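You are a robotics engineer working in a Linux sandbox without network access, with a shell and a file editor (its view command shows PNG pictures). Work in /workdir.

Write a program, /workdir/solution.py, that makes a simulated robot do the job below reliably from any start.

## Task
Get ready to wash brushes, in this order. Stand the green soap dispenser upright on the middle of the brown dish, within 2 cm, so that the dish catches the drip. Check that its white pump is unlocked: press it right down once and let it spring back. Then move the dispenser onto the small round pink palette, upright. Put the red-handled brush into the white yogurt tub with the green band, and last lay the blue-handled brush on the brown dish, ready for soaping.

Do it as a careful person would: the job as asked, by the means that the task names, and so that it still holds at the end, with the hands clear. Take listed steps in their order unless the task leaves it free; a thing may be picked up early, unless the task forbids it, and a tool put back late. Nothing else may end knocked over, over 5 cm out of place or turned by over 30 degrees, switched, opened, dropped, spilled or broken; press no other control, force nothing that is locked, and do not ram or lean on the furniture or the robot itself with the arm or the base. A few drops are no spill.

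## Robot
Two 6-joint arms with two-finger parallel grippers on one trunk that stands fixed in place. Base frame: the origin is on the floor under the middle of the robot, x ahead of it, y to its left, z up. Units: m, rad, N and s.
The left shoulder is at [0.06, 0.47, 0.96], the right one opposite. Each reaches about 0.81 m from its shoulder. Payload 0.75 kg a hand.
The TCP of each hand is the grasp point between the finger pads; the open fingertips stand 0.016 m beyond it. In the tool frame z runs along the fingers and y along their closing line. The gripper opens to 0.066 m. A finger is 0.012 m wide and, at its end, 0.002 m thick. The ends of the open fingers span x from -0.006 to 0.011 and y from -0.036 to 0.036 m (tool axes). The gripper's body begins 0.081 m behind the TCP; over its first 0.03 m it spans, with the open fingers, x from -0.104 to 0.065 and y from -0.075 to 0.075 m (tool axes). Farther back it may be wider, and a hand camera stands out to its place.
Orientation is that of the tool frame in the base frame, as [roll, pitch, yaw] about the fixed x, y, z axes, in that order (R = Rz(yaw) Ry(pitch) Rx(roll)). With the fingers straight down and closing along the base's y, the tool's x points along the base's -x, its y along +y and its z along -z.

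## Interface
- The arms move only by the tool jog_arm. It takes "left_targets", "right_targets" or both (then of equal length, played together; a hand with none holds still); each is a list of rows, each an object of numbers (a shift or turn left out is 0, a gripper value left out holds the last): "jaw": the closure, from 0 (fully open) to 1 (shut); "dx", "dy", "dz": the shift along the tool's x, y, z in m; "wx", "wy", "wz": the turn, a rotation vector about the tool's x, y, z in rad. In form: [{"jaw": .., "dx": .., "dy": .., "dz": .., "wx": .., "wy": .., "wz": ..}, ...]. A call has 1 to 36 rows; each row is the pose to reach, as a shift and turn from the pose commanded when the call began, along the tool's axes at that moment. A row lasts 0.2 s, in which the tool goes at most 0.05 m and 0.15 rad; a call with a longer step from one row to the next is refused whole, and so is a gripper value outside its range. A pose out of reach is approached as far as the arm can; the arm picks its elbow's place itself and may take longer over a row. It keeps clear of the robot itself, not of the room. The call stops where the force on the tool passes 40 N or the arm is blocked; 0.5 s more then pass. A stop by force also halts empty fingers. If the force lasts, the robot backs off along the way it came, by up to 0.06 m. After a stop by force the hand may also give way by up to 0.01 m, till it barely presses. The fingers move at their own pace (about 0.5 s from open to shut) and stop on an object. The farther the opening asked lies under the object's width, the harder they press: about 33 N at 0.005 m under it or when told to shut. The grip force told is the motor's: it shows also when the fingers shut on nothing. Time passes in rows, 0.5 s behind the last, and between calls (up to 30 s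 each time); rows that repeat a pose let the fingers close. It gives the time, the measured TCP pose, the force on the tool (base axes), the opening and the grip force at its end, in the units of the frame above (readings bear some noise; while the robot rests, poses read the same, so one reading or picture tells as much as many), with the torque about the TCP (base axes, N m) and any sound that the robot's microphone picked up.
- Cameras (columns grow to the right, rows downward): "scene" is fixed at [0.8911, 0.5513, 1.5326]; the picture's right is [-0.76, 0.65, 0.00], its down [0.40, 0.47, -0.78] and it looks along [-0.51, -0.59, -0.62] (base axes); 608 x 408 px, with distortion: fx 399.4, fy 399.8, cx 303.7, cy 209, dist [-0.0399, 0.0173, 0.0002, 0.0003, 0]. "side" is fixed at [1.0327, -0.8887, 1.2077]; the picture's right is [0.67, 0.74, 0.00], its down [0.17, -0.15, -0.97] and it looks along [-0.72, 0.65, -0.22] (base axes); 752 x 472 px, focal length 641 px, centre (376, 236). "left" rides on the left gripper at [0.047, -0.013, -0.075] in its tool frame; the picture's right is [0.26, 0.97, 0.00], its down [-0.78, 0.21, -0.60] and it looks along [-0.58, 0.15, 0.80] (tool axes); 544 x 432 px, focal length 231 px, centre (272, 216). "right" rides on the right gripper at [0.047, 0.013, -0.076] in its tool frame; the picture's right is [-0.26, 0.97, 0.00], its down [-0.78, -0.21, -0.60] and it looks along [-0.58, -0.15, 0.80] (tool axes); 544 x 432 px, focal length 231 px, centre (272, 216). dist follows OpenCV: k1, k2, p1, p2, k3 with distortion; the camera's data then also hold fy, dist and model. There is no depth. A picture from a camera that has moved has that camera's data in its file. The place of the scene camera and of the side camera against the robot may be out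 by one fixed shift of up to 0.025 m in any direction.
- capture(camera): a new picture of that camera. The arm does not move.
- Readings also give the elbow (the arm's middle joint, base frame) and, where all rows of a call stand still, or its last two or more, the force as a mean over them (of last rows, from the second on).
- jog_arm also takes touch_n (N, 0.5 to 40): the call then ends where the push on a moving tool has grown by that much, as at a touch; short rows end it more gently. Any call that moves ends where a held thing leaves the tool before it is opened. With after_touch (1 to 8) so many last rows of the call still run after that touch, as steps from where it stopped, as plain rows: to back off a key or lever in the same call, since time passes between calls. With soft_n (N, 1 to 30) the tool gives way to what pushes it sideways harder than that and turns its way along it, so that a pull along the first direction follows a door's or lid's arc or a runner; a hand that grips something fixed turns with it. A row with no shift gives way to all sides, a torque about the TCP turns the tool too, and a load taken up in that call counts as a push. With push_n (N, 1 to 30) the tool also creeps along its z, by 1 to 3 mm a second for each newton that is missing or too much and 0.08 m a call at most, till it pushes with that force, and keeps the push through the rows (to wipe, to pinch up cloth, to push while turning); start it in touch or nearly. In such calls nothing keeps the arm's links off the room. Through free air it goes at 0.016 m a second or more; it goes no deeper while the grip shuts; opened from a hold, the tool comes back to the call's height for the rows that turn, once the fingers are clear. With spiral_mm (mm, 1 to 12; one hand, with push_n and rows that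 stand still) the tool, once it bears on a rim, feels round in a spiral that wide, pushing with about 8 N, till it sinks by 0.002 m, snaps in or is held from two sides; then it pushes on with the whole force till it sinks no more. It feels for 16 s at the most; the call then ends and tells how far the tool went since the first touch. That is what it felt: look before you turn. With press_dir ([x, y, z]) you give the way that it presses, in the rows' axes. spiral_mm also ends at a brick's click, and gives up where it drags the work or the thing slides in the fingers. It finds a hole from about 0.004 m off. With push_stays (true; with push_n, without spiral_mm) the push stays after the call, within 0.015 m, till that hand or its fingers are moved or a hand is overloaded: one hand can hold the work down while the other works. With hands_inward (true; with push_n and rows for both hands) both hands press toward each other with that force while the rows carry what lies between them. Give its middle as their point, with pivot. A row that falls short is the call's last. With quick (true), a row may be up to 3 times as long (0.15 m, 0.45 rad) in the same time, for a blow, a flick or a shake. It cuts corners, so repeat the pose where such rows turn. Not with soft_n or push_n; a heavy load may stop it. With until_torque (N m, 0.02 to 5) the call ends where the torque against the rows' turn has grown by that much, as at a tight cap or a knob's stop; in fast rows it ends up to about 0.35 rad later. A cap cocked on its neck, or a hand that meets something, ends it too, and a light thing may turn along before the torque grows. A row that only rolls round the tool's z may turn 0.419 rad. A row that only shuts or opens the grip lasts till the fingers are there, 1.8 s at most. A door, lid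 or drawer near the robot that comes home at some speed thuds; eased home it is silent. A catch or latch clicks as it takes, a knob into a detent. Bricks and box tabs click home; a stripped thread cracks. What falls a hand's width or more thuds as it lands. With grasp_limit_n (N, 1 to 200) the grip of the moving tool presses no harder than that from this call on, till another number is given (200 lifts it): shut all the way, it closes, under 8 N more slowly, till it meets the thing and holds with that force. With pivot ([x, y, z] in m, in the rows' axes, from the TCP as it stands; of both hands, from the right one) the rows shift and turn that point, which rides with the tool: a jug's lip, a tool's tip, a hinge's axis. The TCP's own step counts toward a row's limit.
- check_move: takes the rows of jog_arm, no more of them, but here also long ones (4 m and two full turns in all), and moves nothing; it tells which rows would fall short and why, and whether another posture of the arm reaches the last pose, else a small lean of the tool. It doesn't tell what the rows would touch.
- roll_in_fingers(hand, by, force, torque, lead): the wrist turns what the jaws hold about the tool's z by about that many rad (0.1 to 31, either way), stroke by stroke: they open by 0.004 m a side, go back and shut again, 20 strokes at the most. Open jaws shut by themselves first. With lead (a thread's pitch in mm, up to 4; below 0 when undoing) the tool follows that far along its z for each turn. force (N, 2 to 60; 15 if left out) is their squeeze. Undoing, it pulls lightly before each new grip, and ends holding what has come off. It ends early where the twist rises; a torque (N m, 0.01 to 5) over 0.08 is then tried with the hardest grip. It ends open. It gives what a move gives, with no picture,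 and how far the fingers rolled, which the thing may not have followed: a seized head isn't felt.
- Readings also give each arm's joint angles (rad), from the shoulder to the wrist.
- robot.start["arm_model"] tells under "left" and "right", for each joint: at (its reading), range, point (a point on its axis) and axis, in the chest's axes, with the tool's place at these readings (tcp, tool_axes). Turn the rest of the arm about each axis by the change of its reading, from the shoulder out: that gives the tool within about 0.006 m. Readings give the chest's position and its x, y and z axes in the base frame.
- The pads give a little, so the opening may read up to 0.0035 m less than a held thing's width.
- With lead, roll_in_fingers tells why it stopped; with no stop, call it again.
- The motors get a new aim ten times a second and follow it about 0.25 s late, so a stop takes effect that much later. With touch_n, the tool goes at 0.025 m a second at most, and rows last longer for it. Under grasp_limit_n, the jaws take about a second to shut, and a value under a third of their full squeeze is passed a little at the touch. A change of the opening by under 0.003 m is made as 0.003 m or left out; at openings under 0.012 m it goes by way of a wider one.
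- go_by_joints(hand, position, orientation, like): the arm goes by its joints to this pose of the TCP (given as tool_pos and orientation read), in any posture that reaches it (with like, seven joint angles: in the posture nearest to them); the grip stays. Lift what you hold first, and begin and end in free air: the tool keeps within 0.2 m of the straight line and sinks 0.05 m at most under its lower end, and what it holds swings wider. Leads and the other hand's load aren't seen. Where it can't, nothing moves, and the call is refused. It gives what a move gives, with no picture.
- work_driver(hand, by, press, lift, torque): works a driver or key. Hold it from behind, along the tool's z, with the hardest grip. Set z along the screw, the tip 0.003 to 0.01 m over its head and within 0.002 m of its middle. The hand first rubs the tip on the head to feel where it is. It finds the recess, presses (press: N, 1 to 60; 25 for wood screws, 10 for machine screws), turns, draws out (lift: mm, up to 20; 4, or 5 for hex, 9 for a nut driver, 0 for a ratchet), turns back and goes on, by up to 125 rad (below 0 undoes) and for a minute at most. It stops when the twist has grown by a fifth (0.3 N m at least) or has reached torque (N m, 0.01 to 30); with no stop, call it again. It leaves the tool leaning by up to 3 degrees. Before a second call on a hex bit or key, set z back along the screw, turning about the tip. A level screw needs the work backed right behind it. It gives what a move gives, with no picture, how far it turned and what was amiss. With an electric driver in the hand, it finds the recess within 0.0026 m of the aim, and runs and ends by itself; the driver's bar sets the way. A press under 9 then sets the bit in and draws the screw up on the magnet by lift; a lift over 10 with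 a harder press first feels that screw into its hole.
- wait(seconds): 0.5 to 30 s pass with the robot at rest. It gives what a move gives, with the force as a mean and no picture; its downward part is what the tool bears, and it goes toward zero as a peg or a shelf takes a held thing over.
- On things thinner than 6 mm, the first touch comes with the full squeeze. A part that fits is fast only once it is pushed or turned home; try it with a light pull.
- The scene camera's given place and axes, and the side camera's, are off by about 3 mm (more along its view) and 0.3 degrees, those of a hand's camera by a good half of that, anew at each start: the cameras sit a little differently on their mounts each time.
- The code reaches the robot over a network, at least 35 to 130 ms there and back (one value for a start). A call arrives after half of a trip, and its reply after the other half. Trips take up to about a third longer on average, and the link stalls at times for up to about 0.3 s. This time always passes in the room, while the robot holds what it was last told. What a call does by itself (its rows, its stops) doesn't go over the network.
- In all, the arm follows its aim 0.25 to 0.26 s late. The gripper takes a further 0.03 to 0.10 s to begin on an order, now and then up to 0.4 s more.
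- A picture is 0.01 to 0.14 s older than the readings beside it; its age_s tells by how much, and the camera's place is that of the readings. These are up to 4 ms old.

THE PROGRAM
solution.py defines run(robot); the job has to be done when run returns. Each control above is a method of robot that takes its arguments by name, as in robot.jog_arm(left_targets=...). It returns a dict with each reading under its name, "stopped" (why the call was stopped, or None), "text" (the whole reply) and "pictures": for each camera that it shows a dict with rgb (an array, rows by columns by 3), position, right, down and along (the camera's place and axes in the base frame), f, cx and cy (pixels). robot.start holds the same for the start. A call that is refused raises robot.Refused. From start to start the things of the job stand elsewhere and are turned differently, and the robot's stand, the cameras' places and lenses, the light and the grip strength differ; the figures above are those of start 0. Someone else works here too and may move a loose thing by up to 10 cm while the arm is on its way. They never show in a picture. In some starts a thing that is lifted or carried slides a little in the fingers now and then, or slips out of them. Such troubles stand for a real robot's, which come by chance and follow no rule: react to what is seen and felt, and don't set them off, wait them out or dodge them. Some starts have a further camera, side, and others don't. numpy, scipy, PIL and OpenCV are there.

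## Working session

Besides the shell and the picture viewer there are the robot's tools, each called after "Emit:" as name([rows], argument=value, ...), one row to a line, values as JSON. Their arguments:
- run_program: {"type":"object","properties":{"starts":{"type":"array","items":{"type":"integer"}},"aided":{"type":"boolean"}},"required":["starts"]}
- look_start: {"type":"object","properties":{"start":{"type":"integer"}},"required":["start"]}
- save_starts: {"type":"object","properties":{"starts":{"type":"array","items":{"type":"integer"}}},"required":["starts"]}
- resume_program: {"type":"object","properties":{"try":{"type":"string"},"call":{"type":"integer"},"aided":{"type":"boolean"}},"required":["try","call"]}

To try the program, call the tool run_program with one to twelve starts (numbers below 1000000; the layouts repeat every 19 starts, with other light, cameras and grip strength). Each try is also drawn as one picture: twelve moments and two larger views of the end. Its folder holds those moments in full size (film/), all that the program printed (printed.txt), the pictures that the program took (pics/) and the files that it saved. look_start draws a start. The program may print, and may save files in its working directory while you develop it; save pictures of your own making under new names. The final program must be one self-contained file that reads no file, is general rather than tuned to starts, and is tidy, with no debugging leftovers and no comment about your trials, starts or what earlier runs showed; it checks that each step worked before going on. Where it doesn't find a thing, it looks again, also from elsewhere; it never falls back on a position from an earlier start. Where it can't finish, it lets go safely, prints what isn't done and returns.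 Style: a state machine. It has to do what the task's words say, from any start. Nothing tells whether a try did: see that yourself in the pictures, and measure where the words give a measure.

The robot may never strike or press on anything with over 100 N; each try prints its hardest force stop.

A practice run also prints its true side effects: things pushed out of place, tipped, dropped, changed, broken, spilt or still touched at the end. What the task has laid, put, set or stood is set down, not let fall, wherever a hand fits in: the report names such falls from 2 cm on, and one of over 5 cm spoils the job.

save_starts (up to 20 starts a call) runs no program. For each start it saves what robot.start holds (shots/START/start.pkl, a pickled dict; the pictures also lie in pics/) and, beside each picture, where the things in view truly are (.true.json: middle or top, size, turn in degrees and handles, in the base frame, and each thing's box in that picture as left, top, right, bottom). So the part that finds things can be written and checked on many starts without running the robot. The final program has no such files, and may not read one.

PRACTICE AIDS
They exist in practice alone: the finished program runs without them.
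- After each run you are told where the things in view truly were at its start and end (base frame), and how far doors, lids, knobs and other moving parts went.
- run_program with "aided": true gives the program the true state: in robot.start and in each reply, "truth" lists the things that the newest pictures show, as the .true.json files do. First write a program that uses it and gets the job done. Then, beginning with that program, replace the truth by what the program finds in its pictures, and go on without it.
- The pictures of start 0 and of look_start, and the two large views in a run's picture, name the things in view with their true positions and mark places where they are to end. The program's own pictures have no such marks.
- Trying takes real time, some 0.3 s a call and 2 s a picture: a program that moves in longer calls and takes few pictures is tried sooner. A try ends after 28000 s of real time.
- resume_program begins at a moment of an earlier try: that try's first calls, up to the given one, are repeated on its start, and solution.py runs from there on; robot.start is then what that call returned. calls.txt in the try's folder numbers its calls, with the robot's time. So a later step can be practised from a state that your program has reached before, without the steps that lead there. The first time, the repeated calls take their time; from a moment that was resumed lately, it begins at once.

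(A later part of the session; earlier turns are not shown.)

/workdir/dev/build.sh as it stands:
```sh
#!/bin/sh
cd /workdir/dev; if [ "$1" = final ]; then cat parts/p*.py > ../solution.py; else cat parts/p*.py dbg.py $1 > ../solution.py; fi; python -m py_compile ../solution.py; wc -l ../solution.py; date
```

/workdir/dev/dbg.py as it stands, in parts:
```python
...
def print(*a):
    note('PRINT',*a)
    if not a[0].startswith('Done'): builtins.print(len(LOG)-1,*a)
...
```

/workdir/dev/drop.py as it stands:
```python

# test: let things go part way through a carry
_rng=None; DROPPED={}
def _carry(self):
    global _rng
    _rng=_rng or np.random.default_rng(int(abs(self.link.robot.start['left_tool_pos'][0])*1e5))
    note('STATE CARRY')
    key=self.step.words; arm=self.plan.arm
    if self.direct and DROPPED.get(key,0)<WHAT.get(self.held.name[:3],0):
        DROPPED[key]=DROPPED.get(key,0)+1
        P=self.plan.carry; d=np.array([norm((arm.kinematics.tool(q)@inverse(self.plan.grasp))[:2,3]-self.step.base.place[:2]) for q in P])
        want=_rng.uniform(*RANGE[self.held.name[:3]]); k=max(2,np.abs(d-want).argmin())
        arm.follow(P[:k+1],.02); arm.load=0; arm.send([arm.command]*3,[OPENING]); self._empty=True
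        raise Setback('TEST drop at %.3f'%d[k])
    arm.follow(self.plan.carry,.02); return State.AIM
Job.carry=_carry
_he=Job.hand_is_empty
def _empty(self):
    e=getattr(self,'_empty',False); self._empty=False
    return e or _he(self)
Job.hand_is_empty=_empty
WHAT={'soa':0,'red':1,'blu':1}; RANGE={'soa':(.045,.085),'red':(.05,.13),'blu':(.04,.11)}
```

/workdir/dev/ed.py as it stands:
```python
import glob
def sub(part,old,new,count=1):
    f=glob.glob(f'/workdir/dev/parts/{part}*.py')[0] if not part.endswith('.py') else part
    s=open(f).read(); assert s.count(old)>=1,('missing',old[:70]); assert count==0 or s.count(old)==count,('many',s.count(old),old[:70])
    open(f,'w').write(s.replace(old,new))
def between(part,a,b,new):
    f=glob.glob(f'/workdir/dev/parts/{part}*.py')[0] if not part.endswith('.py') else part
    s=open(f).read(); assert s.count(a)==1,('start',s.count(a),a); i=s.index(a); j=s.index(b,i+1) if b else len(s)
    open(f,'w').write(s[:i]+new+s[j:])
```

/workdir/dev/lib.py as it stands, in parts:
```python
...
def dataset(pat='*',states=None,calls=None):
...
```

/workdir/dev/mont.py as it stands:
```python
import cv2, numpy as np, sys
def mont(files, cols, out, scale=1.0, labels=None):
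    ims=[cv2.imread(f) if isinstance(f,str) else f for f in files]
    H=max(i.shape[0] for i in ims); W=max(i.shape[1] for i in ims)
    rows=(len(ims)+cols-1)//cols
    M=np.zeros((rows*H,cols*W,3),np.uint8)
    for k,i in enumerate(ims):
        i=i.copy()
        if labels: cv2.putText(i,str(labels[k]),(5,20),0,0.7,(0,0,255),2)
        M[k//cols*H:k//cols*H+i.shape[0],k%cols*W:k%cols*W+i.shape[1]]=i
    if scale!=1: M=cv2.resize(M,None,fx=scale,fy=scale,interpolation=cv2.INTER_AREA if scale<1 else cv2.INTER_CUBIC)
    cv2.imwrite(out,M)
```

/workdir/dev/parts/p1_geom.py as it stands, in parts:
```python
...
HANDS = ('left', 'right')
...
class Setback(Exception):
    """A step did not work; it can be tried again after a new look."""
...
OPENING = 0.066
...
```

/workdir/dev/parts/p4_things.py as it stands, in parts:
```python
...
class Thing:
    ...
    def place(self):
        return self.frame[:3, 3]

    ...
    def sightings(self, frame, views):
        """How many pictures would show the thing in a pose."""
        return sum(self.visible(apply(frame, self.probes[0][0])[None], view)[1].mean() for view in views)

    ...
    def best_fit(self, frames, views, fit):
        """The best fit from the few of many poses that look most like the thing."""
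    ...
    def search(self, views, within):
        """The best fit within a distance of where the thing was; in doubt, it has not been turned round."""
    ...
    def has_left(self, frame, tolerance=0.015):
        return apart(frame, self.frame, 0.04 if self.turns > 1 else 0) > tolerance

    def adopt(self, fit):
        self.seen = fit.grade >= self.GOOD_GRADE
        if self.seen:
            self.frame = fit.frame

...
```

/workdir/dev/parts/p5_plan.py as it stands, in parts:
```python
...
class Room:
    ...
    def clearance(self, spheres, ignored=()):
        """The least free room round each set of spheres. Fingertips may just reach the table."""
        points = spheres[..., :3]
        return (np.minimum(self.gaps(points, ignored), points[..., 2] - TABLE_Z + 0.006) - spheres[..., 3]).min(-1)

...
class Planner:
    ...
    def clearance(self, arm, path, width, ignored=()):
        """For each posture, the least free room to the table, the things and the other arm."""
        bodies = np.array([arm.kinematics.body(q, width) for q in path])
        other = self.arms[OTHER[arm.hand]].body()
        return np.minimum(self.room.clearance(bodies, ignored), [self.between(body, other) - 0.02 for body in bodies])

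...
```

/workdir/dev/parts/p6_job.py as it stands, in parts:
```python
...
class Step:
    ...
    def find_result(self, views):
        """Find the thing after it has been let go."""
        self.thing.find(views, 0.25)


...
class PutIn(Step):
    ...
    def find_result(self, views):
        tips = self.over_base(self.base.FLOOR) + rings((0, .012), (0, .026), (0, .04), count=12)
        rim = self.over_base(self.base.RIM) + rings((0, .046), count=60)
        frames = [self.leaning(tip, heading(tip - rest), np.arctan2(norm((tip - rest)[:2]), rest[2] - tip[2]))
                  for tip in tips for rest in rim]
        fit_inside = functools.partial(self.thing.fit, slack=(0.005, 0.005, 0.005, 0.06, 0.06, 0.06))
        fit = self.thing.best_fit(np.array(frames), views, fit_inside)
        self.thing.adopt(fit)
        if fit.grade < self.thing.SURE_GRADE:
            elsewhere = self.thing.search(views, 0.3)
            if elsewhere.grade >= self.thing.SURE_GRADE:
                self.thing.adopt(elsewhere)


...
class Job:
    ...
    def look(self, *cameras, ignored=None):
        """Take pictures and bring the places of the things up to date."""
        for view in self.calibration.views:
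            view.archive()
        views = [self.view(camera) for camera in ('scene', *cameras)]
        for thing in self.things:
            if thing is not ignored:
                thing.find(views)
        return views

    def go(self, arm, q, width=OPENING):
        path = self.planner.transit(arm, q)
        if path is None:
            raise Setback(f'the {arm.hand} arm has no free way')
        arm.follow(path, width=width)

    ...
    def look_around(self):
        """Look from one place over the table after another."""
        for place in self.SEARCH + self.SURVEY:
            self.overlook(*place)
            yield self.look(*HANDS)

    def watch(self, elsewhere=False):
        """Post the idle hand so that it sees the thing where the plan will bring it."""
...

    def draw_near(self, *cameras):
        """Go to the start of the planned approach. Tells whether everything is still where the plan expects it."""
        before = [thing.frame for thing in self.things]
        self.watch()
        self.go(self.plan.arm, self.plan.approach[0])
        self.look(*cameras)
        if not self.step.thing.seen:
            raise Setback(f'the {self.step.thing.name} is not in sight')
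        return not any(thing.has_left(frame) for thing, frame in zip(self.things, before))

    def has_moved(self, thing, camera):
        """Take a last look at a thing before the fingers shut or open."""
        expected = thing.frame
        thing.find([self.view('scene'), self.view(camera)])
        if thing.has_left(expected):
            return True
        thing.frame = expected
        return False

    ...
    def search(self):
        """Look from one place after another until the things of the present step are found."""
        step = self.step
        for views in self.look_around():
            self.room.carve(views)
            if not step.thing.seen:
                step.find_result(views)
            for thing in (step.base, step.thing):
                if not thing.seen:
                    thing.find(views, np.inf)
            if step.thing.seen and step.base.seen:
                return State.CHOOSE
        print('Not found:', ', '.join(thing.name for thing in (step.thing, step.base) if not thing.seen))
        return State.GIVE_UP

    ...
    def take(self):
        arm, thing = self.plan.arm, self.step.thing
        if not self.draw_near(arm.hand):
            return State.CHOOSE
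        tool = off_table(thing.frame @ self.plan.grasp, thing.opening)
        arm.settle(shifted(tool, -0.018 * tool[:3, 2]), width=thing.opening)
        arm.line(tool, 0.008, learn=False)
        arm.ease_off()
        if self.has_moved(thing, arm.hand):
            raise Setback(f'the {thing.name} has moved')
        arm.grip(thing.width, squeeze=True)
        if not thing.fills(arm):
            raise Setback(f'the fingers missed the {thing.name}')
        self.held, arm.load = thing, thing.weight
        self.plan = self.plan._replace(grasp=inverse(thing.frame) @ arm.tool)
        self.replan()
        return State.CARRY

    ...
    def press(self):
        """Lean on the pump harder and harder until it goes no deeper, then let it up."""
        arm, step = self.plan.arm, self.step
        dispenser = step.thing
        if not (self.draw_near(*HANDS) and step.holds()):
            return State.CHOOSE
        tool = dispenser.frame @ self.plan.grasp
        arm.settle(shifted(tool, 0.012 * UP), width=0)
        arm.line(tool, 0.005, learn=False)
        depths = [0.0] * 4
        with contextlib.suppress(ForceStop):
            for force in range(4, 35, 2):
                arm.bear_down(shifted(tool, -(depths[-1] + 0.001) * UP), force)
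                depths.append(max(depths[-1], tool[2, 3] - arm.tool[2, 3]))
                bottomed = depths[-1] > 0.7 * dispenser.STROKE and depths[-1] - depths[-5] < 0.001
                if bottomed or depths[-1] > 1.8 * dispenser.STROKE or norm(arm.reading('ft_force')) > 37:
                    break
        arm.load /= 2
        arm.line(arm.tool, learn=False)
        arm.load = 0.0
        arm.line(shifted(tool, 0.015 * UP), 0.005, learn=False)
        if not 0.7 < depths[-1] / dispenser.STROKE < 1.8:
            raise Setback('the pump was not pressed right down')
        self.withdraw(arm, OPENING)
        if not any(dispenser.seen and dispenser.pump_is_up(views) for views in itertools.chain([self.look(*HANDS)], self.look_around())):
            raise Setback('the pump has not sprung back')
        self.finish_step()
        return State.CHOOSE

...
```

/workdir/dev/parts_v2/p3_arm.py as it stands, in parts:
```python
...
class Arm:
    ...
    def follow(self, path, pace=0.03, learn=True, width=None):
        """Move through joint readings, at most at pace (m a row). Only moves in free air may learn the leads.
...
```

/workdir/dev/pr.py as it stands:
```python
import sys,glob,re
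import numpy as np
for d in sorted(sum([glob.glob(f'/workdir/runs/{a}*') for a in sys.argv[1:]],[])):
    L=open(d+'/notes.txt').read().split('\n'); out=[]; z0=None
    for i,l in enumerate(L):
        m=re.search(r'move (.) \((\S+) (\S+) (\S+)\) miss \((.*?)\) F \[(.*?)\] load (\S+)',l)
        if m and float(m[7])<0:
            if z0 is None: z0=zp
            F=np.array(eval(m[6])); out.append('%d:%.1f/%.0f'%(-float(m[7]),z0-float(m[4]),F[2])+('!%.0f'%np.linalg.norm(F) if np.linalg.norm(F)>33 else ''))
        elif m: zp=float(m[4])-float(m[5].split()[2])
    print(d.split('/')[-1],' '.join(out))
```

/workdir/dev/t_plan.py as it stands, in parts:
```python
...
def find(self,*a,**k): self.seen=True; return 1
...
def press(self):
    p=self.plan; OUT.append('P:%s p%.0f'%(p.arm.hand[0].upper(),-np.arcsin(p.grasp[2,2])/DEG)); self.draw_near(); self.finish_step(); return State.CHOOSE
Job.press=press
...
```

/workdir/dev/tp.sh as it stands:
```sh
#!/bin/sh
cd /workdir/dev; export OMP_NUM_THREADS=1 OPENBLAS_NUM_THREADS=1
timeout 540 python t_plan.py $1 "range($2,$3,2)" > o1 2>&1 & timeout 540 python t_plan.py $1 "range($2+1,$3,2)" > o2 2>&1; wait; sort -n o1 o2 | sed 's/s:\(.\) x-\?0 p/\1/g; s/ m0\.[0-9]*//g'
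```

```bash
cd /workdir/dev; python sm.py 015; python mkset.py 015 >/dev/null; awk '($1>=128 && $1<=156)' ../runs/015_start26/notes.txt | grep -v "find \(soap\|red\|yog\|brown\|pink\)\|move r\|STATE" | cut -c1-150; awk '($1>=99 && $1<=112)' ../runs/014_start27/notes.txt | grep -v "find \(soap\|blue\|yog\|brown\|pink\)\|move r\|STATE" | cut -c1-150
```

```text
015_start20 Rtcas|Rp|Rtcas|Ltcas|Rtcacas|k wall=414,231MB so0.65 yo0.79 br0.93 pi0.68 re0.67 bl0.93
    143:redERR7@1.00
015_start21 Rtcas|Rp|Rtcas|Ltcas|Rtcas|k wall=386,232MB so0.73 yo0.91 br0.89 pi0.71 re0.84 bl0.93
    130:soap~0.61 146:redERR9@0.97
015_start22 Rtcas|Rp|Rtcas|LtcasLtcas|LtcasRtcas|k wall=599,235MB so0.73 yo0.80 br0.85 pi0.70 re0.93 bl0.82
    112:red~0.00
015_start24 Rtcas|Lp|Ltcas|Ltcas|LtcasLtcas|k wall=468,235MB so0.75 yo0.74 br0.91 pi0.67 re0.78 bl0.93
    25:soap~0.61 106:blueERR18@0.93
015_start25 Rtcas|Rp|Rtcas|Ltcas|Ltcas|k wall=437,233MB so0.71 yo0.69 br0.94 pi0.67 re0.78 bl0.70
    30:red~0.54 41:blue~0.57 46:blue~0.35 67:blue~0.59
015_start26 Rtcas|LpLp|Rtcas|LtLtcas|LtLtR?Ltcas|k wall=496,235MB so0.67 yo0.74 br0.75 pi0.93 re0.74 bl0.76
    42:blueERR26@0.88 79:soap~0.00 84:blueERR21@1.00 95:blueERR20@0.99 130:redERR43@0.97 134:redERR43@0.97 138:blue~0.00 147:red~0.51 152:red~0.28 161:red~0.00 172:redERR47@0.75 177:red~0.50
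    139 PRINT Setback: the fingers missed the blue brush.
015_start29 Rtcas|Lp|Ltcas|LtcasLtcas|Ltcas|k wall=503,233MB so0.62 yo0.91 br0.92 pi0.68 re0.77 bl0.65
    30:pinkERR7@1.11 42:pinkERR8@0.98 115:red~0.00
015_start30 Rtcas|Lp|Rtcas|LtLtcacas|Rtcas|k wall=443,227MB so0.67 yo0.87 br0.86 pi0.75 re0.76 bl0.97
    94:blueERR12@1.01 98:blueERR16@0.97 128:redERR7@0.95 137:redERR10@0.94
128     move l (386.2 372.8 863.3) miss (0.4 -0.0 -0.7 -0.2 -0.1 -3.2) F [0.4, -0.7, 4.9] load 0.0 w 0.0656
130   find blue brush 1.04  (349.3 251.7 786.0) yaw -107 tilt 0.0 err (0.3 0.7 0.0) tyaw -107.0 ttilt 0
130   plan left grasp (-93.3 0.0 14.1) [ 0.41  0.   -0.91] goal (570.8 17.7 811.0) [-0.16  0.55  1.94 -0.56  0.8   2.2 ] [-0.71  0.91  1.14 -0.05  0.6
132     move l (385.3 368.9 863.6) miss (1.0 0.6 -0.5 0.0 0.0 -6.4) F [11.8, 0.4, -4.8] load 0.0 w 0.0656
134   find blue brush 1.05  (349.8 250.8 786.0) yaw -107 tilt 0.0 err (0.8 -0.2 0.0) tyaw -107.0 ttilt 0
135     move l (378.6 348.1 816.0) miss (0.1 0.9 -0.6 5.6 -6.0 0.1) F [1.9, 0.9, 5.9] load 0.0 w 0.0354
136     move l (376.2 339.6 800.0) miss (-0.2 -0.6 -0.1 1.1 -0.1 -0.6) F [1.7, -0.4, 5.0] load 0.0 w 0.0354
137     TRUE glaze brush [0.398, 0.261, 0.786] -105.0 0 [0.78, 0.792] None
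138   find blue brush 0.00 UNSEEN (349.8 250.8 786.0) yaw -107 tilt 0.0 err (-48.2 -10.2 0.0) tyaw -105.0 ttilt 0
139     grip l 0.0 25.4 (375.6 339.8 798.6) [-0.17  0.55  1.94 -0.56  0.79  2.2 ]
139 PRINT Setback: the fingers missed the blue brush.
140     grip l 0.0361 0.3 (375.4 339.8 798.4) [-0.17  0.55  1.94 -0.57  0.79  2.2 ]
141     move l (385.7 366.8 864.2) miss (2.2 -0.2 1.8 4.3 -8.3 -2.2) F [-0.8, -0.8, -9.9] load 0.0 w 0.0361
144     move l (360.0 160.8 1079.4) miss (0.0 0.8 -0.6 1.0 -2.7 -5.7) F [-11.0, 11.1, -9.7] load 0.0 w 0.066
147   find blue brush 1.11  (399.4 264.4 786.0) yaw -105 tilt 0.0 err (1.4 3.4 0.0) tyaw -105.0 ttilt 0
147   plan left grasp (-40.0 0.0 7.4) [ 0.56  0.   -0.83] goal (571.4 21.2 811.0) [-0.17  0.7   1.78 -0.75  0.9   2.29] [-0.79  1.03  1.    0.3   0.54
150     move l (420.6 341.3 850.1) miss (0.5 0.5 -1.3 4.6 5.6 -0.2) F [2.8, 0.0, 6.8] load 0.0 w 0.066
152   find blue brush 0.98  (398.8 262.2 786.0) yaw -105 tilt 0.0 err (0.8 1.2 0.0) tyaw -105.0 ttilt 0
153     move l (411.6 311.4 813.0) miss (-0.3 0.8 0.4 5.9 0.8 -0.9) F [4.1, 1.4, 5.6] load 0.0 w 0.0361
154     move l (409.6 301.6 798.3) miss (0.3 0.8 0.6 -0.0 -3.1 -3.2) F [3.0, 2.0, 8.7] load 0.0 w 0.0363
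156   find blue brush 0.76  (399.0 262.3 786.0) yaw -105 tilt 0.0 err (1.0 1.3 0.0) tyaw -105.0 ttilt 0
99   find red brush 1.16  (472.6 249.7 786.0) yaw -73 tilt 0.0 err (-2.4 0.7 0.0) tyaw -73.0 ttilt 0
100     move l (450.4 322.9 817.2) miss (0.1 0.0 0.6 1.0 -2.1 -4.3) F [4.2, -0.2, 5.9] load 0.0 w 0.036
101     move l (450.7 319.4 799.4) miss (-0.6 0.1 0.4 -0.8 -3.0 -2.1) F [4.8, -1.0, 6.6] load 0.0 w 0.036
103   find red brush 0.98  (472.6 250.1 786.0) yaw -73 tilt 0.0 err (-2.4 1.1 0.0) tyaw -73.0 ttilt 0
104     grip l 0.0125 30.8 (450.0 319.8 797.9) [-0.26  0.64  1.72 -0.33  0.69  1.26]
105    TEXT stopped in row 12 (left hand): the held thing left the tool; the commanded pose is now the measured one
105 PRINT Setback: stopped in row 12 (left hand): the held thing left the tool; the commanded pose is now the measured one.
106     grip l 0.036 0.0 (505.2 288.7 969.7) [-0.52  0.56  1.23  0.34  1.26  1.1 ]
108     move l (485.6 269.3 1032.3) miss (-0.2 -0.7 -2.0 0.1 1.5 1.9) F [0.0, 2.1, -9.9] load 0.0 w 0.036
111     move l (360.1 159.9 1081.3) miss (0.1 -0.1 1.3 -1.5 -6.3 -3.9) F [-2.1, 2.9, -10.1] load 0.0 w 0.066
112     TRUE wash brush [0.513, 0.307, 0.786] -91.0 0 [0.78, 0.792] None
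```

View /workdir/runs/015_start26/film.png

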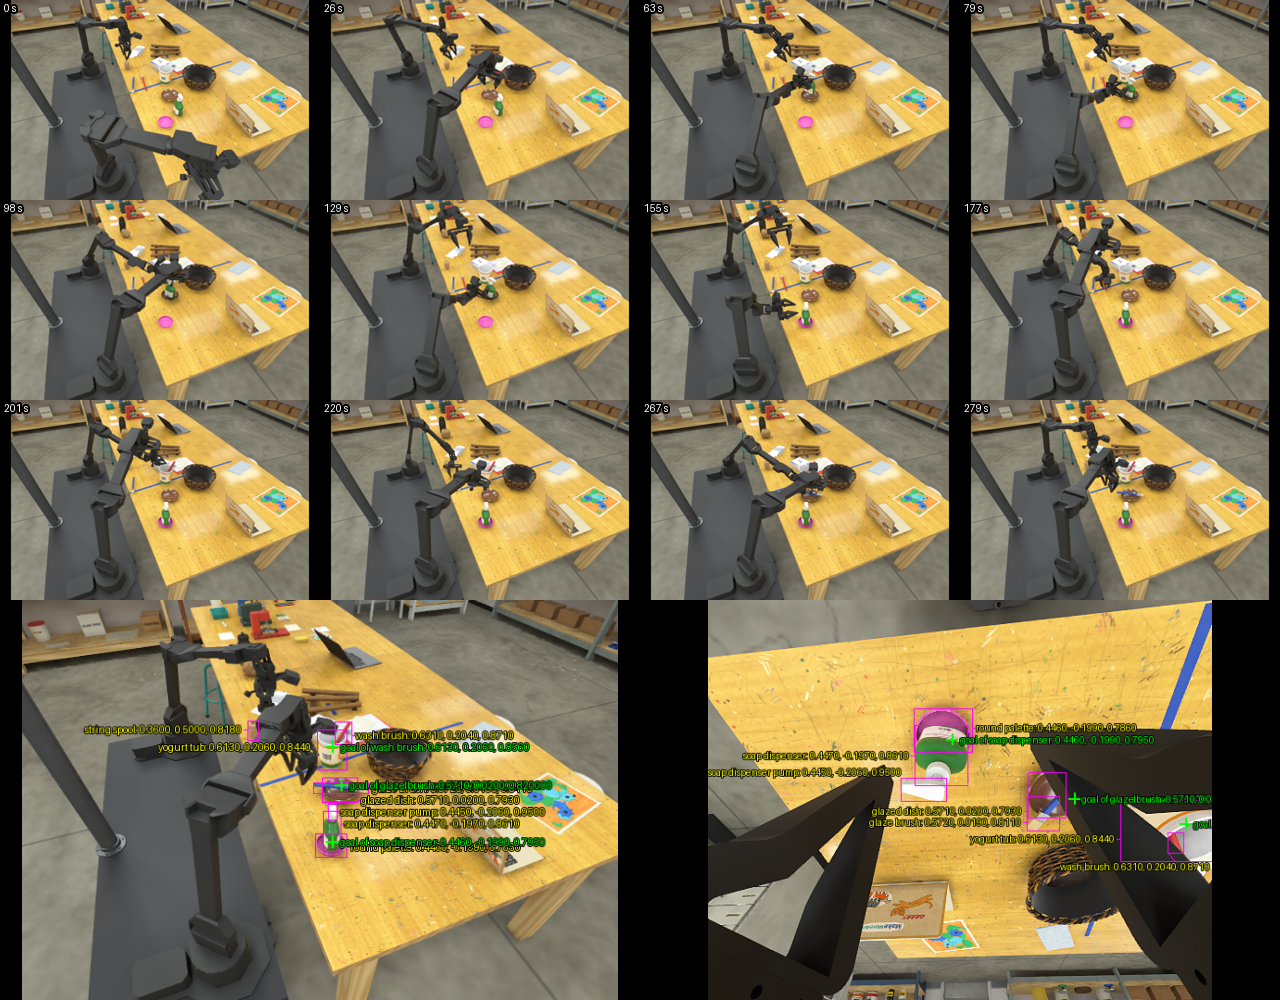

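```bash
cd /workdir/dev; cat > c8.py <<'E'
exec(open('lib.py').read())
R=[]
for run,l,J,V in dataset(sys.argv[1],states=['SE','CH','CA']):
    t=J.things[4]; st=J.lasting[1]
    if t.frame is None or len(V)<3 or l['state']=='CALIBRATE': continue
    inside=t.place[2]>.85
    fits=[]; t.adopt=lambda f:fits.append(f); t.SURE_GRADE=-1; st.find_result(V); e=t.search(V,.3)
    R.append((inside,fits[0].grade,e.grade,f"{run[1:3]}s{run[9:]}:{l['call']}{l['state'][:2]}",0 if e.frame is None else t.sightings(e.frame,V)))
for ins in (True,False):
    A=[r for r in R if r[0]==ins]; print('inside' if ins else 'outside',len(A),np.percentile([r[1:3] for r in A],[0,5,50,95,100],axis=0).T.round(2).tolist())
    print([(r[3],round(float(r[1]),2),round(float(r[2]),2),round(float(r[4]),1)) for r in A if (r[2]>.8 or r[1]<.62 if ins else r[1]>.6)])
E
export OMP_NUM_THREADS=1; (timeout 570 python c8.py '01[0-3]*' > o1 2>&1 & timeout 570 python c8.py '01[45]*' > o2 2>&1; wait); cat o1 o2; python pr.py 013 014 015 2>&1 | cut -c1-200 | tail -20
```

```text
inside 42 [[0.0, 0.69, 0.94, 1.04, 1.1], [0.24, 0.36, 0.63, 0.89, 0.99]]
[('10s1:99SE', 0.96, 0.99, 0.6), ('10s1:124SE', 1.0, 0.99, 0.6), ('10s5:145SE', 0.0, 0.45, 1.2), ('11s13:105SE', 1.04, 0.9, 0.8), ('11s13:148SE', 1.07, 0.86, 0.9), ('13s17:184SE', 0.81, 0.84, 1.0), ('13s17:216SE', 0.82, 0.84, 1.1), ('13s17:247CH', 0.79, 0.82, 1.1)]
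outside 80 [[0.0, 0.0, 0.3, 0.41, 0.41], [0.81, 0.87, 1.07, 1.18, 1.18]]
[]
inside 39 [[0.67, 0.75, 0.95, 1.01, 1.03], [0.34, 0.37, 0.64, 0.87, 0.91]]
[('15s20:112SE', 0.94, 0.8, 0.5), ('15s20:141SE', 0.98, 0.87, 0.4), ('15s21:115SE', 0.99, 0.89, 1.0), ('15s22:184SE', 0.95, 0.82, 0.7), ('15s24:115SE', 1.03, 0.8, 0.4), ('15s26:145SE', 0.93, 0.91, 0.9), ('15s26:175CH', 0.93, 0.87, 1.0), ('15s29:138SE', 0.72, 0.83, 0.8)]
outside 30 [[0.0, 0.0, 0.0, 0.31, 0.34], [0.53, 0.68, 1.12, 1.18, 1.19]]
[]
013_start17 4:4.2/8 6:7.4/11 8:10.3/14 10:12.4/16 12:13.9/18 14:14.1/20 16:14.1/22 18:14.2/23 20:14.2/27 10:13.9/17
013_start18 4:3.2/9 6:6.0/13 8:8.2/14 10:10.0/16 12:11.0/17 14:12.4/18 16:12.9/23 18:12.8/23 20:12.8/28 22:12.8/30 11:12.1/19
014_start20 4:5.2/8 6:9.1/11 8:11.2/14 10:13.1/14 12:14.4/16 14:14.8/21 16:14.8/22 18:14.8/24 20:14.9/26 10:14.5/17
014_start21 
014_start22 4:4.6/8 6:7.0/11 8:10.1/12 10:11.9/15 12:13.2/18 14:14.3/20 16:14.6/22 18:14.4/24 20:14.4/28 22:14.6/29 11:13.8/19
014_start23 4:4.5/8 6:7.2/10 8:10.3/12 10:11.3/15 12:12.7/16 14:13.2/21 16:13.8/22 18:14.8/23 20:15.1/27 22:15.2/28 24:15.2/29 26:15.2/30 13:14.9/18
014_start24 4:3.1/6 6:4.0/11 8:6.6/12 10:7.6/16 12:8.8/16 14:9.8/20 16:11.0/20 18:12.1/23 20:12.5/25 22:13.1/28 24:13.2/30 26:13.2/29!36 28:13.3/36!36 14:12.5/18
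014_start25 4:3.3/9 6:5.9/11 8:8.8/12 10:10.1/15 12:11.2/18 14:12.4/20 16:13.4/22 18:13.5/24 20:13.6/26 22:13.5/28 24:13.5/31!34 12:13.4/17
014_start26 
014_start27 4:3.3/7 6:4.7/12 8:7.8/10 10:8.7/18 12:10.0/19 14:11.0/20 16:11.9/23 18:13.2/22 20:14.2/26 22:14.3/27 24:14.4/33!33 26:14.5/34!35 28:14.6/33 14:14.0/20
014_start28 4:4.6/8 6:7.1/11 8:9.1/13 10:11.2/15 12:12.8/16 14:13.8/21 16:15.0/22 18:15.5/23 20:15.6/25 22:15.6/29 24:15.8/30 12:14.7/17
014_start37 4:4.3/8 6:7.3/11 8:8.8/14 10:9.6/18 12:10.7/19 14:12.0/21 16:13.6/22 18:13.7/26 20:13.6/27 22:13.6/30 24:13.7/33!34 12:13.9/18
015_start20 4:4.7/9 6:8.2/11 8:11.1/14 10:13.3/15 12:14.0/18 14:14.6/20 16:14.6/23 18:14.8/24 20:14.8/26 10:14.5/16
015_start21 4:4.1/9 6:6.8/10 8:9.4/14 10:11.2/16 12:12.5/19 14:13.7/19 16:14.4/24 18:14.6/23 20:14.7/25 22:14.8/28 24:14.8/30 12:14.3/16
015_start22 4:4.1/8 6:8.6/10 8:10.1/15 10:12.2/14 12:13.0/18 14:14.2/19 16:14.7/22 18:14.6/23 20:14.6/26 22:14.6/28 11:14.3/17
015_start24 4:3.1/8 6:4.2/11 8:7.4/10 10:8.2/15 12:8.8/17 14:9.9/20 16:11.2/21 18:12.4/22 20:13.2/25 22:13.3/27 24:13.4/28 26:13.4/30!36 13:12.6/20
015_start25 4:3.3/9 6:6.0/10 8:8.1/13 10:10.2/15 12:11.7/17 14:12.5/20 16:13.1/22 18:13.2/24 20:13.3/25 22:13.3/28 11:12.3/18
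015_start26 4:4.2/8 6:7.4/8 8:9.7/14 10:11.6/14 12:13.2/18 14:14.5/19 16:14.6/20 18:14.7/24 20:14.8/24 22:14.9/28 11:13.7/15
015_start29 4:3.9/7 6:6.5/11 8:8.5/13 10:9.9/14 12:11.5/16 14:13.3/19 16:13.8/19 18:15.0/21 20:15.0/26 22:15.1/27 24:15.2/28 26:15.3/32!35 13:14.0/18
015_start30 4:4.4/6 6:6.9/12 8:9.5/12 10:11.1/16 12:12.2/19 14:13.9/17 16:14.9/22 18:15.4/23 20:15.4/25 22:15.5/26 24:15.5/30 12:14.3/20
```

```bash
cd /workdir/dev; cat > x.py <<'E'
from ed import *
between('p6',"        fit = self.thing.best_fit(np.array(frames)","\n\n# -----","""        self.thing.adopt(self.thing.best_fit(np.array(frames), views, fit_inside))
        if not self.thing.seen and (elsewhere := self.thing.search(views, 0.3)).grade >= self.thing.SURE_GRADE:
            self.thing.adopt(elsewhere)
""")
sub('p6',"""        for thing in self.things:
            if thing is not ignored:
                thing.find(views)
""","""        finders = {step.thing: step.find_result for step in self.lasting if step not in self.to_do}
        for thing in self.things:
            if thing is not ignored:
                finders.get(thing, thing.find)(views)
""")
between('p6',"    def draw_near(","    def has_moved",'''    def draw_near(self, width, *cameras):
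        """Go to the start of the planned approach and look. Tells whether the plan is still good."""
        plan, thing, base = self.plan, self.step.thing, self.step.base
        before = thing.frame, base.frame
        self.watch()
        self.go(plan.arm, plan.approach[0])
        self.look(*cameras)
        if not thing.seen:
            raise Setback(f'the {thing.name} is not in sight')
        blocked = self.planner.clearance(plan.arm, plan.approach, width, [thing]).min() < -0.003
        return not (thing.has_left(before[0]) or base.has_left(before[1]) or blocked)

''')
sub('p6',"self.draw_near(arm.hand)","self.draw_near(thing.opening, arm.hand)")
sub('p6',"self.draw_near(*HANDS)","self.draw_near(0, *HANDS)")
sub('t_plan.py',"self.draw_near()","self.draw_near(0)")
sub('p6',"""        for views in self.look_around():
            for step in unseen:
                step.find_result(views)
""","""        for _ in self.look_around():
""")
sub('p6',"def go(self, arm, q, width=OPENING):","def go(self, arm, q):"); sub('p6',"arm.follow(path, width=width)","arm.follow(path, width=OPENING)")
sub('drop.py',"WHAT={'soa':0,'red':1,'blu':1}","WHAT={'soa':1,'red':1,'blu':1}")
E
python x.py; ./tp.sh 0.1 40 60 | grep -i "setback\|not done\|error"; ./build.sh drop.py
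```

```text
53 11s Setback: no way was found to move the soap dispenser. | Not done: stand the dispenser on the dish. | Not done: press the pump and let it spring back. | Not done: stand the dispenser on the palette. | Not done: put the red brush into the tub. | Not done: lay the blue brush on the dish.
1878 ../solution.py
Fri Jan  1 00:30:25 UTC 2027
```

Emit:
run_program(starts=[15,16,8,2,9,11], aided=true)

```text
start 15: the program ran to its end; ended at 450 s after 257 calls; force stops 0; side effects: none; picture: runs/016_start15/film.png
truly, at the start (base frame, m): soap dispenser middle [0.663, -0.175, 0.848], turned 90.0 degrees; glazed dish middle [0.412, -0.021, 0.793], turned -174.0 degrees; soap dispenser pump middle [0.663, -0.185, 0.938], slid to -0.0 (shut 0.0, open 0.013); round palette middle [0.454, -0.196, 0.786], turned 138.0 degrees; wash brush middle [0.407, 0.165, 0.786], turned 95.0 degrees; yogurt tub middle [0.651, 0.063, 0.844], turned 177.0 degrees; glaze brush middle [0.336, 0.185, 0.786], turned 101.0 degrees
truly, at the end (base frame, m): soap dispenser middle [0.458, -0.207, 0.861], turned 95.0 degrees; glazed dish middle [0.412, -0.02, 0.793], turned -175.0 degrees; soap dispenser pump middle [0.458, -0.217, 0.95], slid to -0.0 (shut 0.0, open 0.013); round palette middle [0.459, -0.207, 0.786], turned 150.0 degrees; wash brush middle [0.635, 0.194, 0.786], turned -116.0 degrees; yogurt tub middle [0.651, 0.063, 0.844], turned 177.0 degrees; glaze brush middle [0.336, 0.185, 0.786], turned 101.0 degrees; string spool middle [0.36, 0.45, 0.818], turned 90.0 degrees; twine offcut middle [0.46, 0.454, 0.782]
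truly, parts that move: soap dispenser pump slides from 0 (shut) to 13 (open) mm: -0 at the start, -0 to 13 on the way, -0 at the end; stickered laptop lid turns from 0 (shut) to 135 (open) degrees: 107 at the start, 107 to 107 on the way, 107 at the end
28 Setback: TEST drop at 0.059.
123 Setback: TEST drop at 0.059.
178 Setback: the red brush has moved.
222 Setback: TEST drop at 0.083.
230 Setback: no way was found to move the red brush.
235 Setback: no way was found to move the red brush.
240 Setback: no way was found to move the red brush.
245 Setback: no way was found to move the red brush.
250 Setback: no way was found to move the red brush.
255 Setback: no way was found to move the red brush.
257 Not done: put the red brush into the tub.
257 Not done: lay the blue brush on the dish.

start 16: the program ran to its end; ended at 219 s after 143 calls; force stops 0; side effects: hand soap tipped; picture: runs/016_start16/film.png
truly, at the start (base frame, m): soap dispenser middle [0.648, -0.228, 0.848], turned 90.0 degrees; glazed dish middle [0.427, -0.005, 0.793], turned 144.0 degrees; soap dispenser pump middle [0.648, -0.238, 0.938], slid to -0.0 (shut 0.0, open 0.013); round palette middle [0.422, -0.191, 0.786], turned -22.0 degrees; wash brush middle [0.463, 0.242, 0.786], turned -102.0 degrees; yogurt tub middle [0.574, 0.206, 0.844], turned 80.0 degrees; glaze brush middle [0.388, 0.212, 0.786], turned 91.0 degrees; string spool middle [0.36, 0.45, 0.818], turned 90.0 degrees
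truly, at the end (base frame, m): soap dispenser middle [0.464, -0.094, 0.813], turned -157.0 degrees; glazed dish middle [0.427, -0.003, 0.793], turned 145.0 degrees; soap dispenser pump middle [0.438, -0.009, 0.826], slid to -0.0 (shut 0.0, open 0.013); round palette middle [0.408, -0.206, 0.786], turned -25.0 degrees; wash brush middle [0.463, 0.242, 0.786], turned -102.0 degrees; yogurt tub middle [0.574, 0.206, 0.844], turned 80.0 degrees; glaze brush middle [0.388, 0.212, 0.786], turned 91.0 degrees; string spool middle [0.36, 0.45, 0.818], turned 90.0 degrees; twine offcut middle [0.46, 0.454, 0.782]
truly, parts that move: soap dispenser pump slides from 0 (shut) to 13 (open) mm: -0 at the start, -0 to 13 on the way, -0 at the end; stickered laptop lid turns from 0 (shut) to 135 (open) degrees: 107 at the start, 107 to 107 on the way, 107 at the end
28 Setback: TEST drop at 0.059.
99 Setback: TEST drop at 0.074.
106 Setback: no way was found to move the soap dispenser.
111 Setback: no way was found to move the soap dispenser.
116 Setback: no way was found to move the soap dispenser.
121 Setback: no way was found to move the soap dispenser.
126 Setback: no way was found to move the soap dispenser.
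131 Setback: no way was found to move the soap dispenser.
136 Setback: no way was found to move the soap dispenser.
143 Not done: stand the dispenser on the palette.
143 Not done: put the red brush into the tub.
143 Not done: lay the blue brush on the dish.

start 8: the program ran to its end; ended at 493 s after 276 calls; force stops 0; side effects: none; picture: runs/016_start8/film.png
truly, at the start (base frame, m): soap dispenser middle [0.531, -0.179, 0.848], turned 90.0 degrees; glazed dish middle [0.424, 0.045, 0.793], turned 2.0 degrees; soap dispenser pump middle [0.531, -0.189, 0.938], slid to -0.0 (shut 0.0, open 0.013); round palette middle [0.384, -0.182, 0.786], turned 132.0 degrees; wash brush middle [0.475, 0.249, 0.786], turned -73.0 degrees; yogurt tub middle [0.624, 0.197, 0.844], turned 157.0 degrees; glaze brush middle [0.377, 0.231, 0.786], turned -88.0 degrees
truly, at the end (base frame, m): soap dispenser middle [0.381, -0.189, 0.861], turned 69.0 degrees; glazed dish middle [0.424, 0.045, 0.793], turned 3.0 degrees; soap dispenser pump middle [0.378, -0.198, 0.95], slid to -0.0 (shut 0.0, open 0.013); round palette middle [0.381, -0.189, 0.786], turned 126.0 degrees; wash brush middle [0.615, 0.173, 0.877], turned 69.0 degrees; yogurt tub middle [0.624, 0.197, 0.844], turned 157.0 degrees; glaze brush middle [0.425, 0.041, 0.815], turned -91.0 degrees; string spool middle [0.36, 0.5, 0.818], turned 90.0 degrees
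truly, parts that move: soap dispenser pump slides from 0 (shut) to 13 (open) mm: -0 at the start, -0 to 13 on the way, -0 at the end; stickered laptop lid turns from 0 (shut) to 135 (open) degrees: 107 at the start, 107 to 107 on the way, 107 at the end
29 Setback: TEST drop at 0.076.
103 Setback: TEST drop at 0.076.
146 Setback: TEST drop at 0.067.
239 Setback: TEST drop at 0.077.

start 2: the program ran to its end; ended at 277 s after 167 calls; force stops 0; side effects: pink palette tipped; hand soap tipped; pink palette on the floor; pink palette was pushed out of place; hand soap was dropped, not set down; picture: runs/016_start2/film.png
truly, at the start (base frame, m): soap dispenser middle [0.574, -0.322, 0.848], turned 90.0 degrees; glazed dish middle [0.591, -0.112, 0.793], turned 96.0 degrees; soap dispenser pump middle [0.574, -0.332, 0.938], slid to -0.0 (shut 0.0, open 0.013); round palette middle [0.405, -0.243, 0.786], turned 27.0 degrees; wash brush middle [0.474, 0.263, 0.786], turned -175.0 degrees; yogurt tub middle [0.628, 0.094, 0.844], turned 48.0 degrees; glaze brush middle [0.393, 0.1, 0.786], turned 74.0 degrees; string spool middle [0.41, 0.4, 0.818], turned 90.0 degrees
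truly, at the end (base frame, m): 
truly, parts that move: soap dispenser pump slides from 0 (shut) to 13 (open) mm: -0 at the start, -0 to 13 on the way, -0 at the end; stickered laptop lid turns from 0 (shut) to 135 (open) degrees: 107 at the start, 107 to 107 on the way, 107 at the end
28 Setback: TEST drop at 0.058.
125 Setback: TEST drop at 0.057.
165 Not found: pink palette
167 Not done: stand the dispenser on the palette.
167 Not done: put the red brush into the tub.
167 Not done: lay the blue brush on the dish.

start 9: the program ran to its end; ended at 143 s after 69 calls; force stops 0; side effects: hand soap tipped; picture: runs/016_start9/film.png
truly, at the start (base frame, m): soap dispenser middle [0.515, -0.184, 0.848], turned 90.0 degrees; glazed dish middle [0.465, -0.016, 0.793], turned 91.0 degrees; soap dispenser pump middle [0.515, -0.194, 0.938], slid to -0.0 (shut 0.0, open 0.013); round palette middle [0.391, -0.213, 0.786], turned 4.0 degrees; wash brush middle [0.498, 0.24, 0.786], turned -84.0 degrees; yogurt tub middle [0.611, 0.118, 0.844], turned 14.0 degrees; glaze brush middle [0.358, 0.194, 0.786], turned 125.0 degrees; string spool middle [0.36, 0.45, 0.818], turned 90.0 degrees
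truly, at the end (base frame, m): soap dispenser middle [0.547, -0.262, 0.819], turned -163.0 degrees; glazed dish middle [0.464, -0.016, 0.793], turned 92.0 degrees; soap dispenser pump middle [0.57, -0.348, 0.808], slid to -0.0 (shut 0.0, open 0.013); round palette middle [0.391, -0.213, 0.786], turned 4.0 degrees; wash brush middle [0.498, 0.24, 0.786], turned -84.0 degrees; yogurt tub middle [0.611, 0.118, 0.844], turned 14.0 degrees; glaze brush middle [0.358, 0.194, 0.786], turned 125.0 degrees; string spool middle [0.36, 0.45, 0.818], turned 90.0 degrees; twine offcut middle [0.46, 0.454, 0.782]
truly, parts that move: soap dispenser pump slides from 0 (shut) to 13 (open) mm: -0 at the start, -0 to -0 on the way, -0 at the end; stickered laptop lid turns from 0 (shut) to 135 (open) degrees: 107 at the start, 107 to 107 on the way, 107 at the end
28 Setback: TEST drop at 0.058.
67 Not found: soap dispenser
69 Not done: stand the dispenser on the dish.
69 Not done: press the pump and let it spring back.
69 Not done: stand the dispenser on the palette.
69 Not done: put the red brush into the tub.
69 Not done: lay the blue brush on the dish.

start 11: the program ran to its end; ended at 539 s after 267 calls; force stops 0; side effects: none; picture: runs/016_start11/film.png
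truly, at the start (base frame, m): soap dispenser middle [0.621, -0.06, 0.848], turned 90.0 degrees; glazed dish middle [0.485, -0.01, 0.793], turned -1.0 degrees; soap dispenser pump middle [0.621, -0.07, 0.938], slid to -0.0 (shut 0.0, open 0.013); round palette middle [0.516, -0.183, 0.786], turned 76.0 degrees; wash brush middle [0.481, 0.258, 0.786], turned 114.0 degrees; yogurt tub middle [0.631, 0.186, 0.844], turned -4.0 degrees; glaze brush middle [0.366, 0.105, 0.786], turned 80.0 degrees; string spool middle [0.36, 0.45, 0.818], turned 90.0 degrees
truly, at the end (base frame, m): soap dispenser middle [0.514, -0.192, 0.861], turned 10.0 degrees; glazed dish middle [0.487, -0.007, 0.793], turned -4.0 degrees; soap dispenser pump middle [0.504, -0.193, 0.95], slid to -0.0 (shut 0.0, open 0.013); round palette middle [0.518, -0.195, 0.786], turned 77.0 degrees; wash brush middle [0.59, 0.156, 0.79], turned 126.0 degrees; yogurt tub middle [0.631, 0.186, 0.844], turned -4.0 degrees; glaze brush middle [0.366, 0.105, 0.786], turned 80.0 degrees; string spool middle [0.36, 0.45, 0.818], turned 90.0 degrees; twine offcut middle [0.46, 0.454, 0.782]
truly, parts that move: soap dispenser pump slides from 0 (shut) to 13 (open) mm: -0 at the start, -0 to 13 on the way, -0 at the end; stickered laptop lid turns from 0 (shut) to 135 (open) degrees: 107 at the start, 107 to 107 on the way, 107 at the end
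33 Setback: TEST drop at 0.072.
104 Setback: TEST drop at 0.058.
117 Setback: the soap dispenser is not in sight.
161 Setback: TEST drop at 0.105.
177 Setback: the fingers missed the red brush.
193 Setback: the fingers missed the red brush.
209 Setback: the fingers missed the red brush.
225 Setback: the fingers missed the red brush.
236 Setback: the red brush is not in sight.
247 Setback: the red brush is not in sight.
258 Setback: the red brush is not in sight.
267 Not done: put the red brush into the tub.
267 Not done: lay the blue brush on the dish.
```

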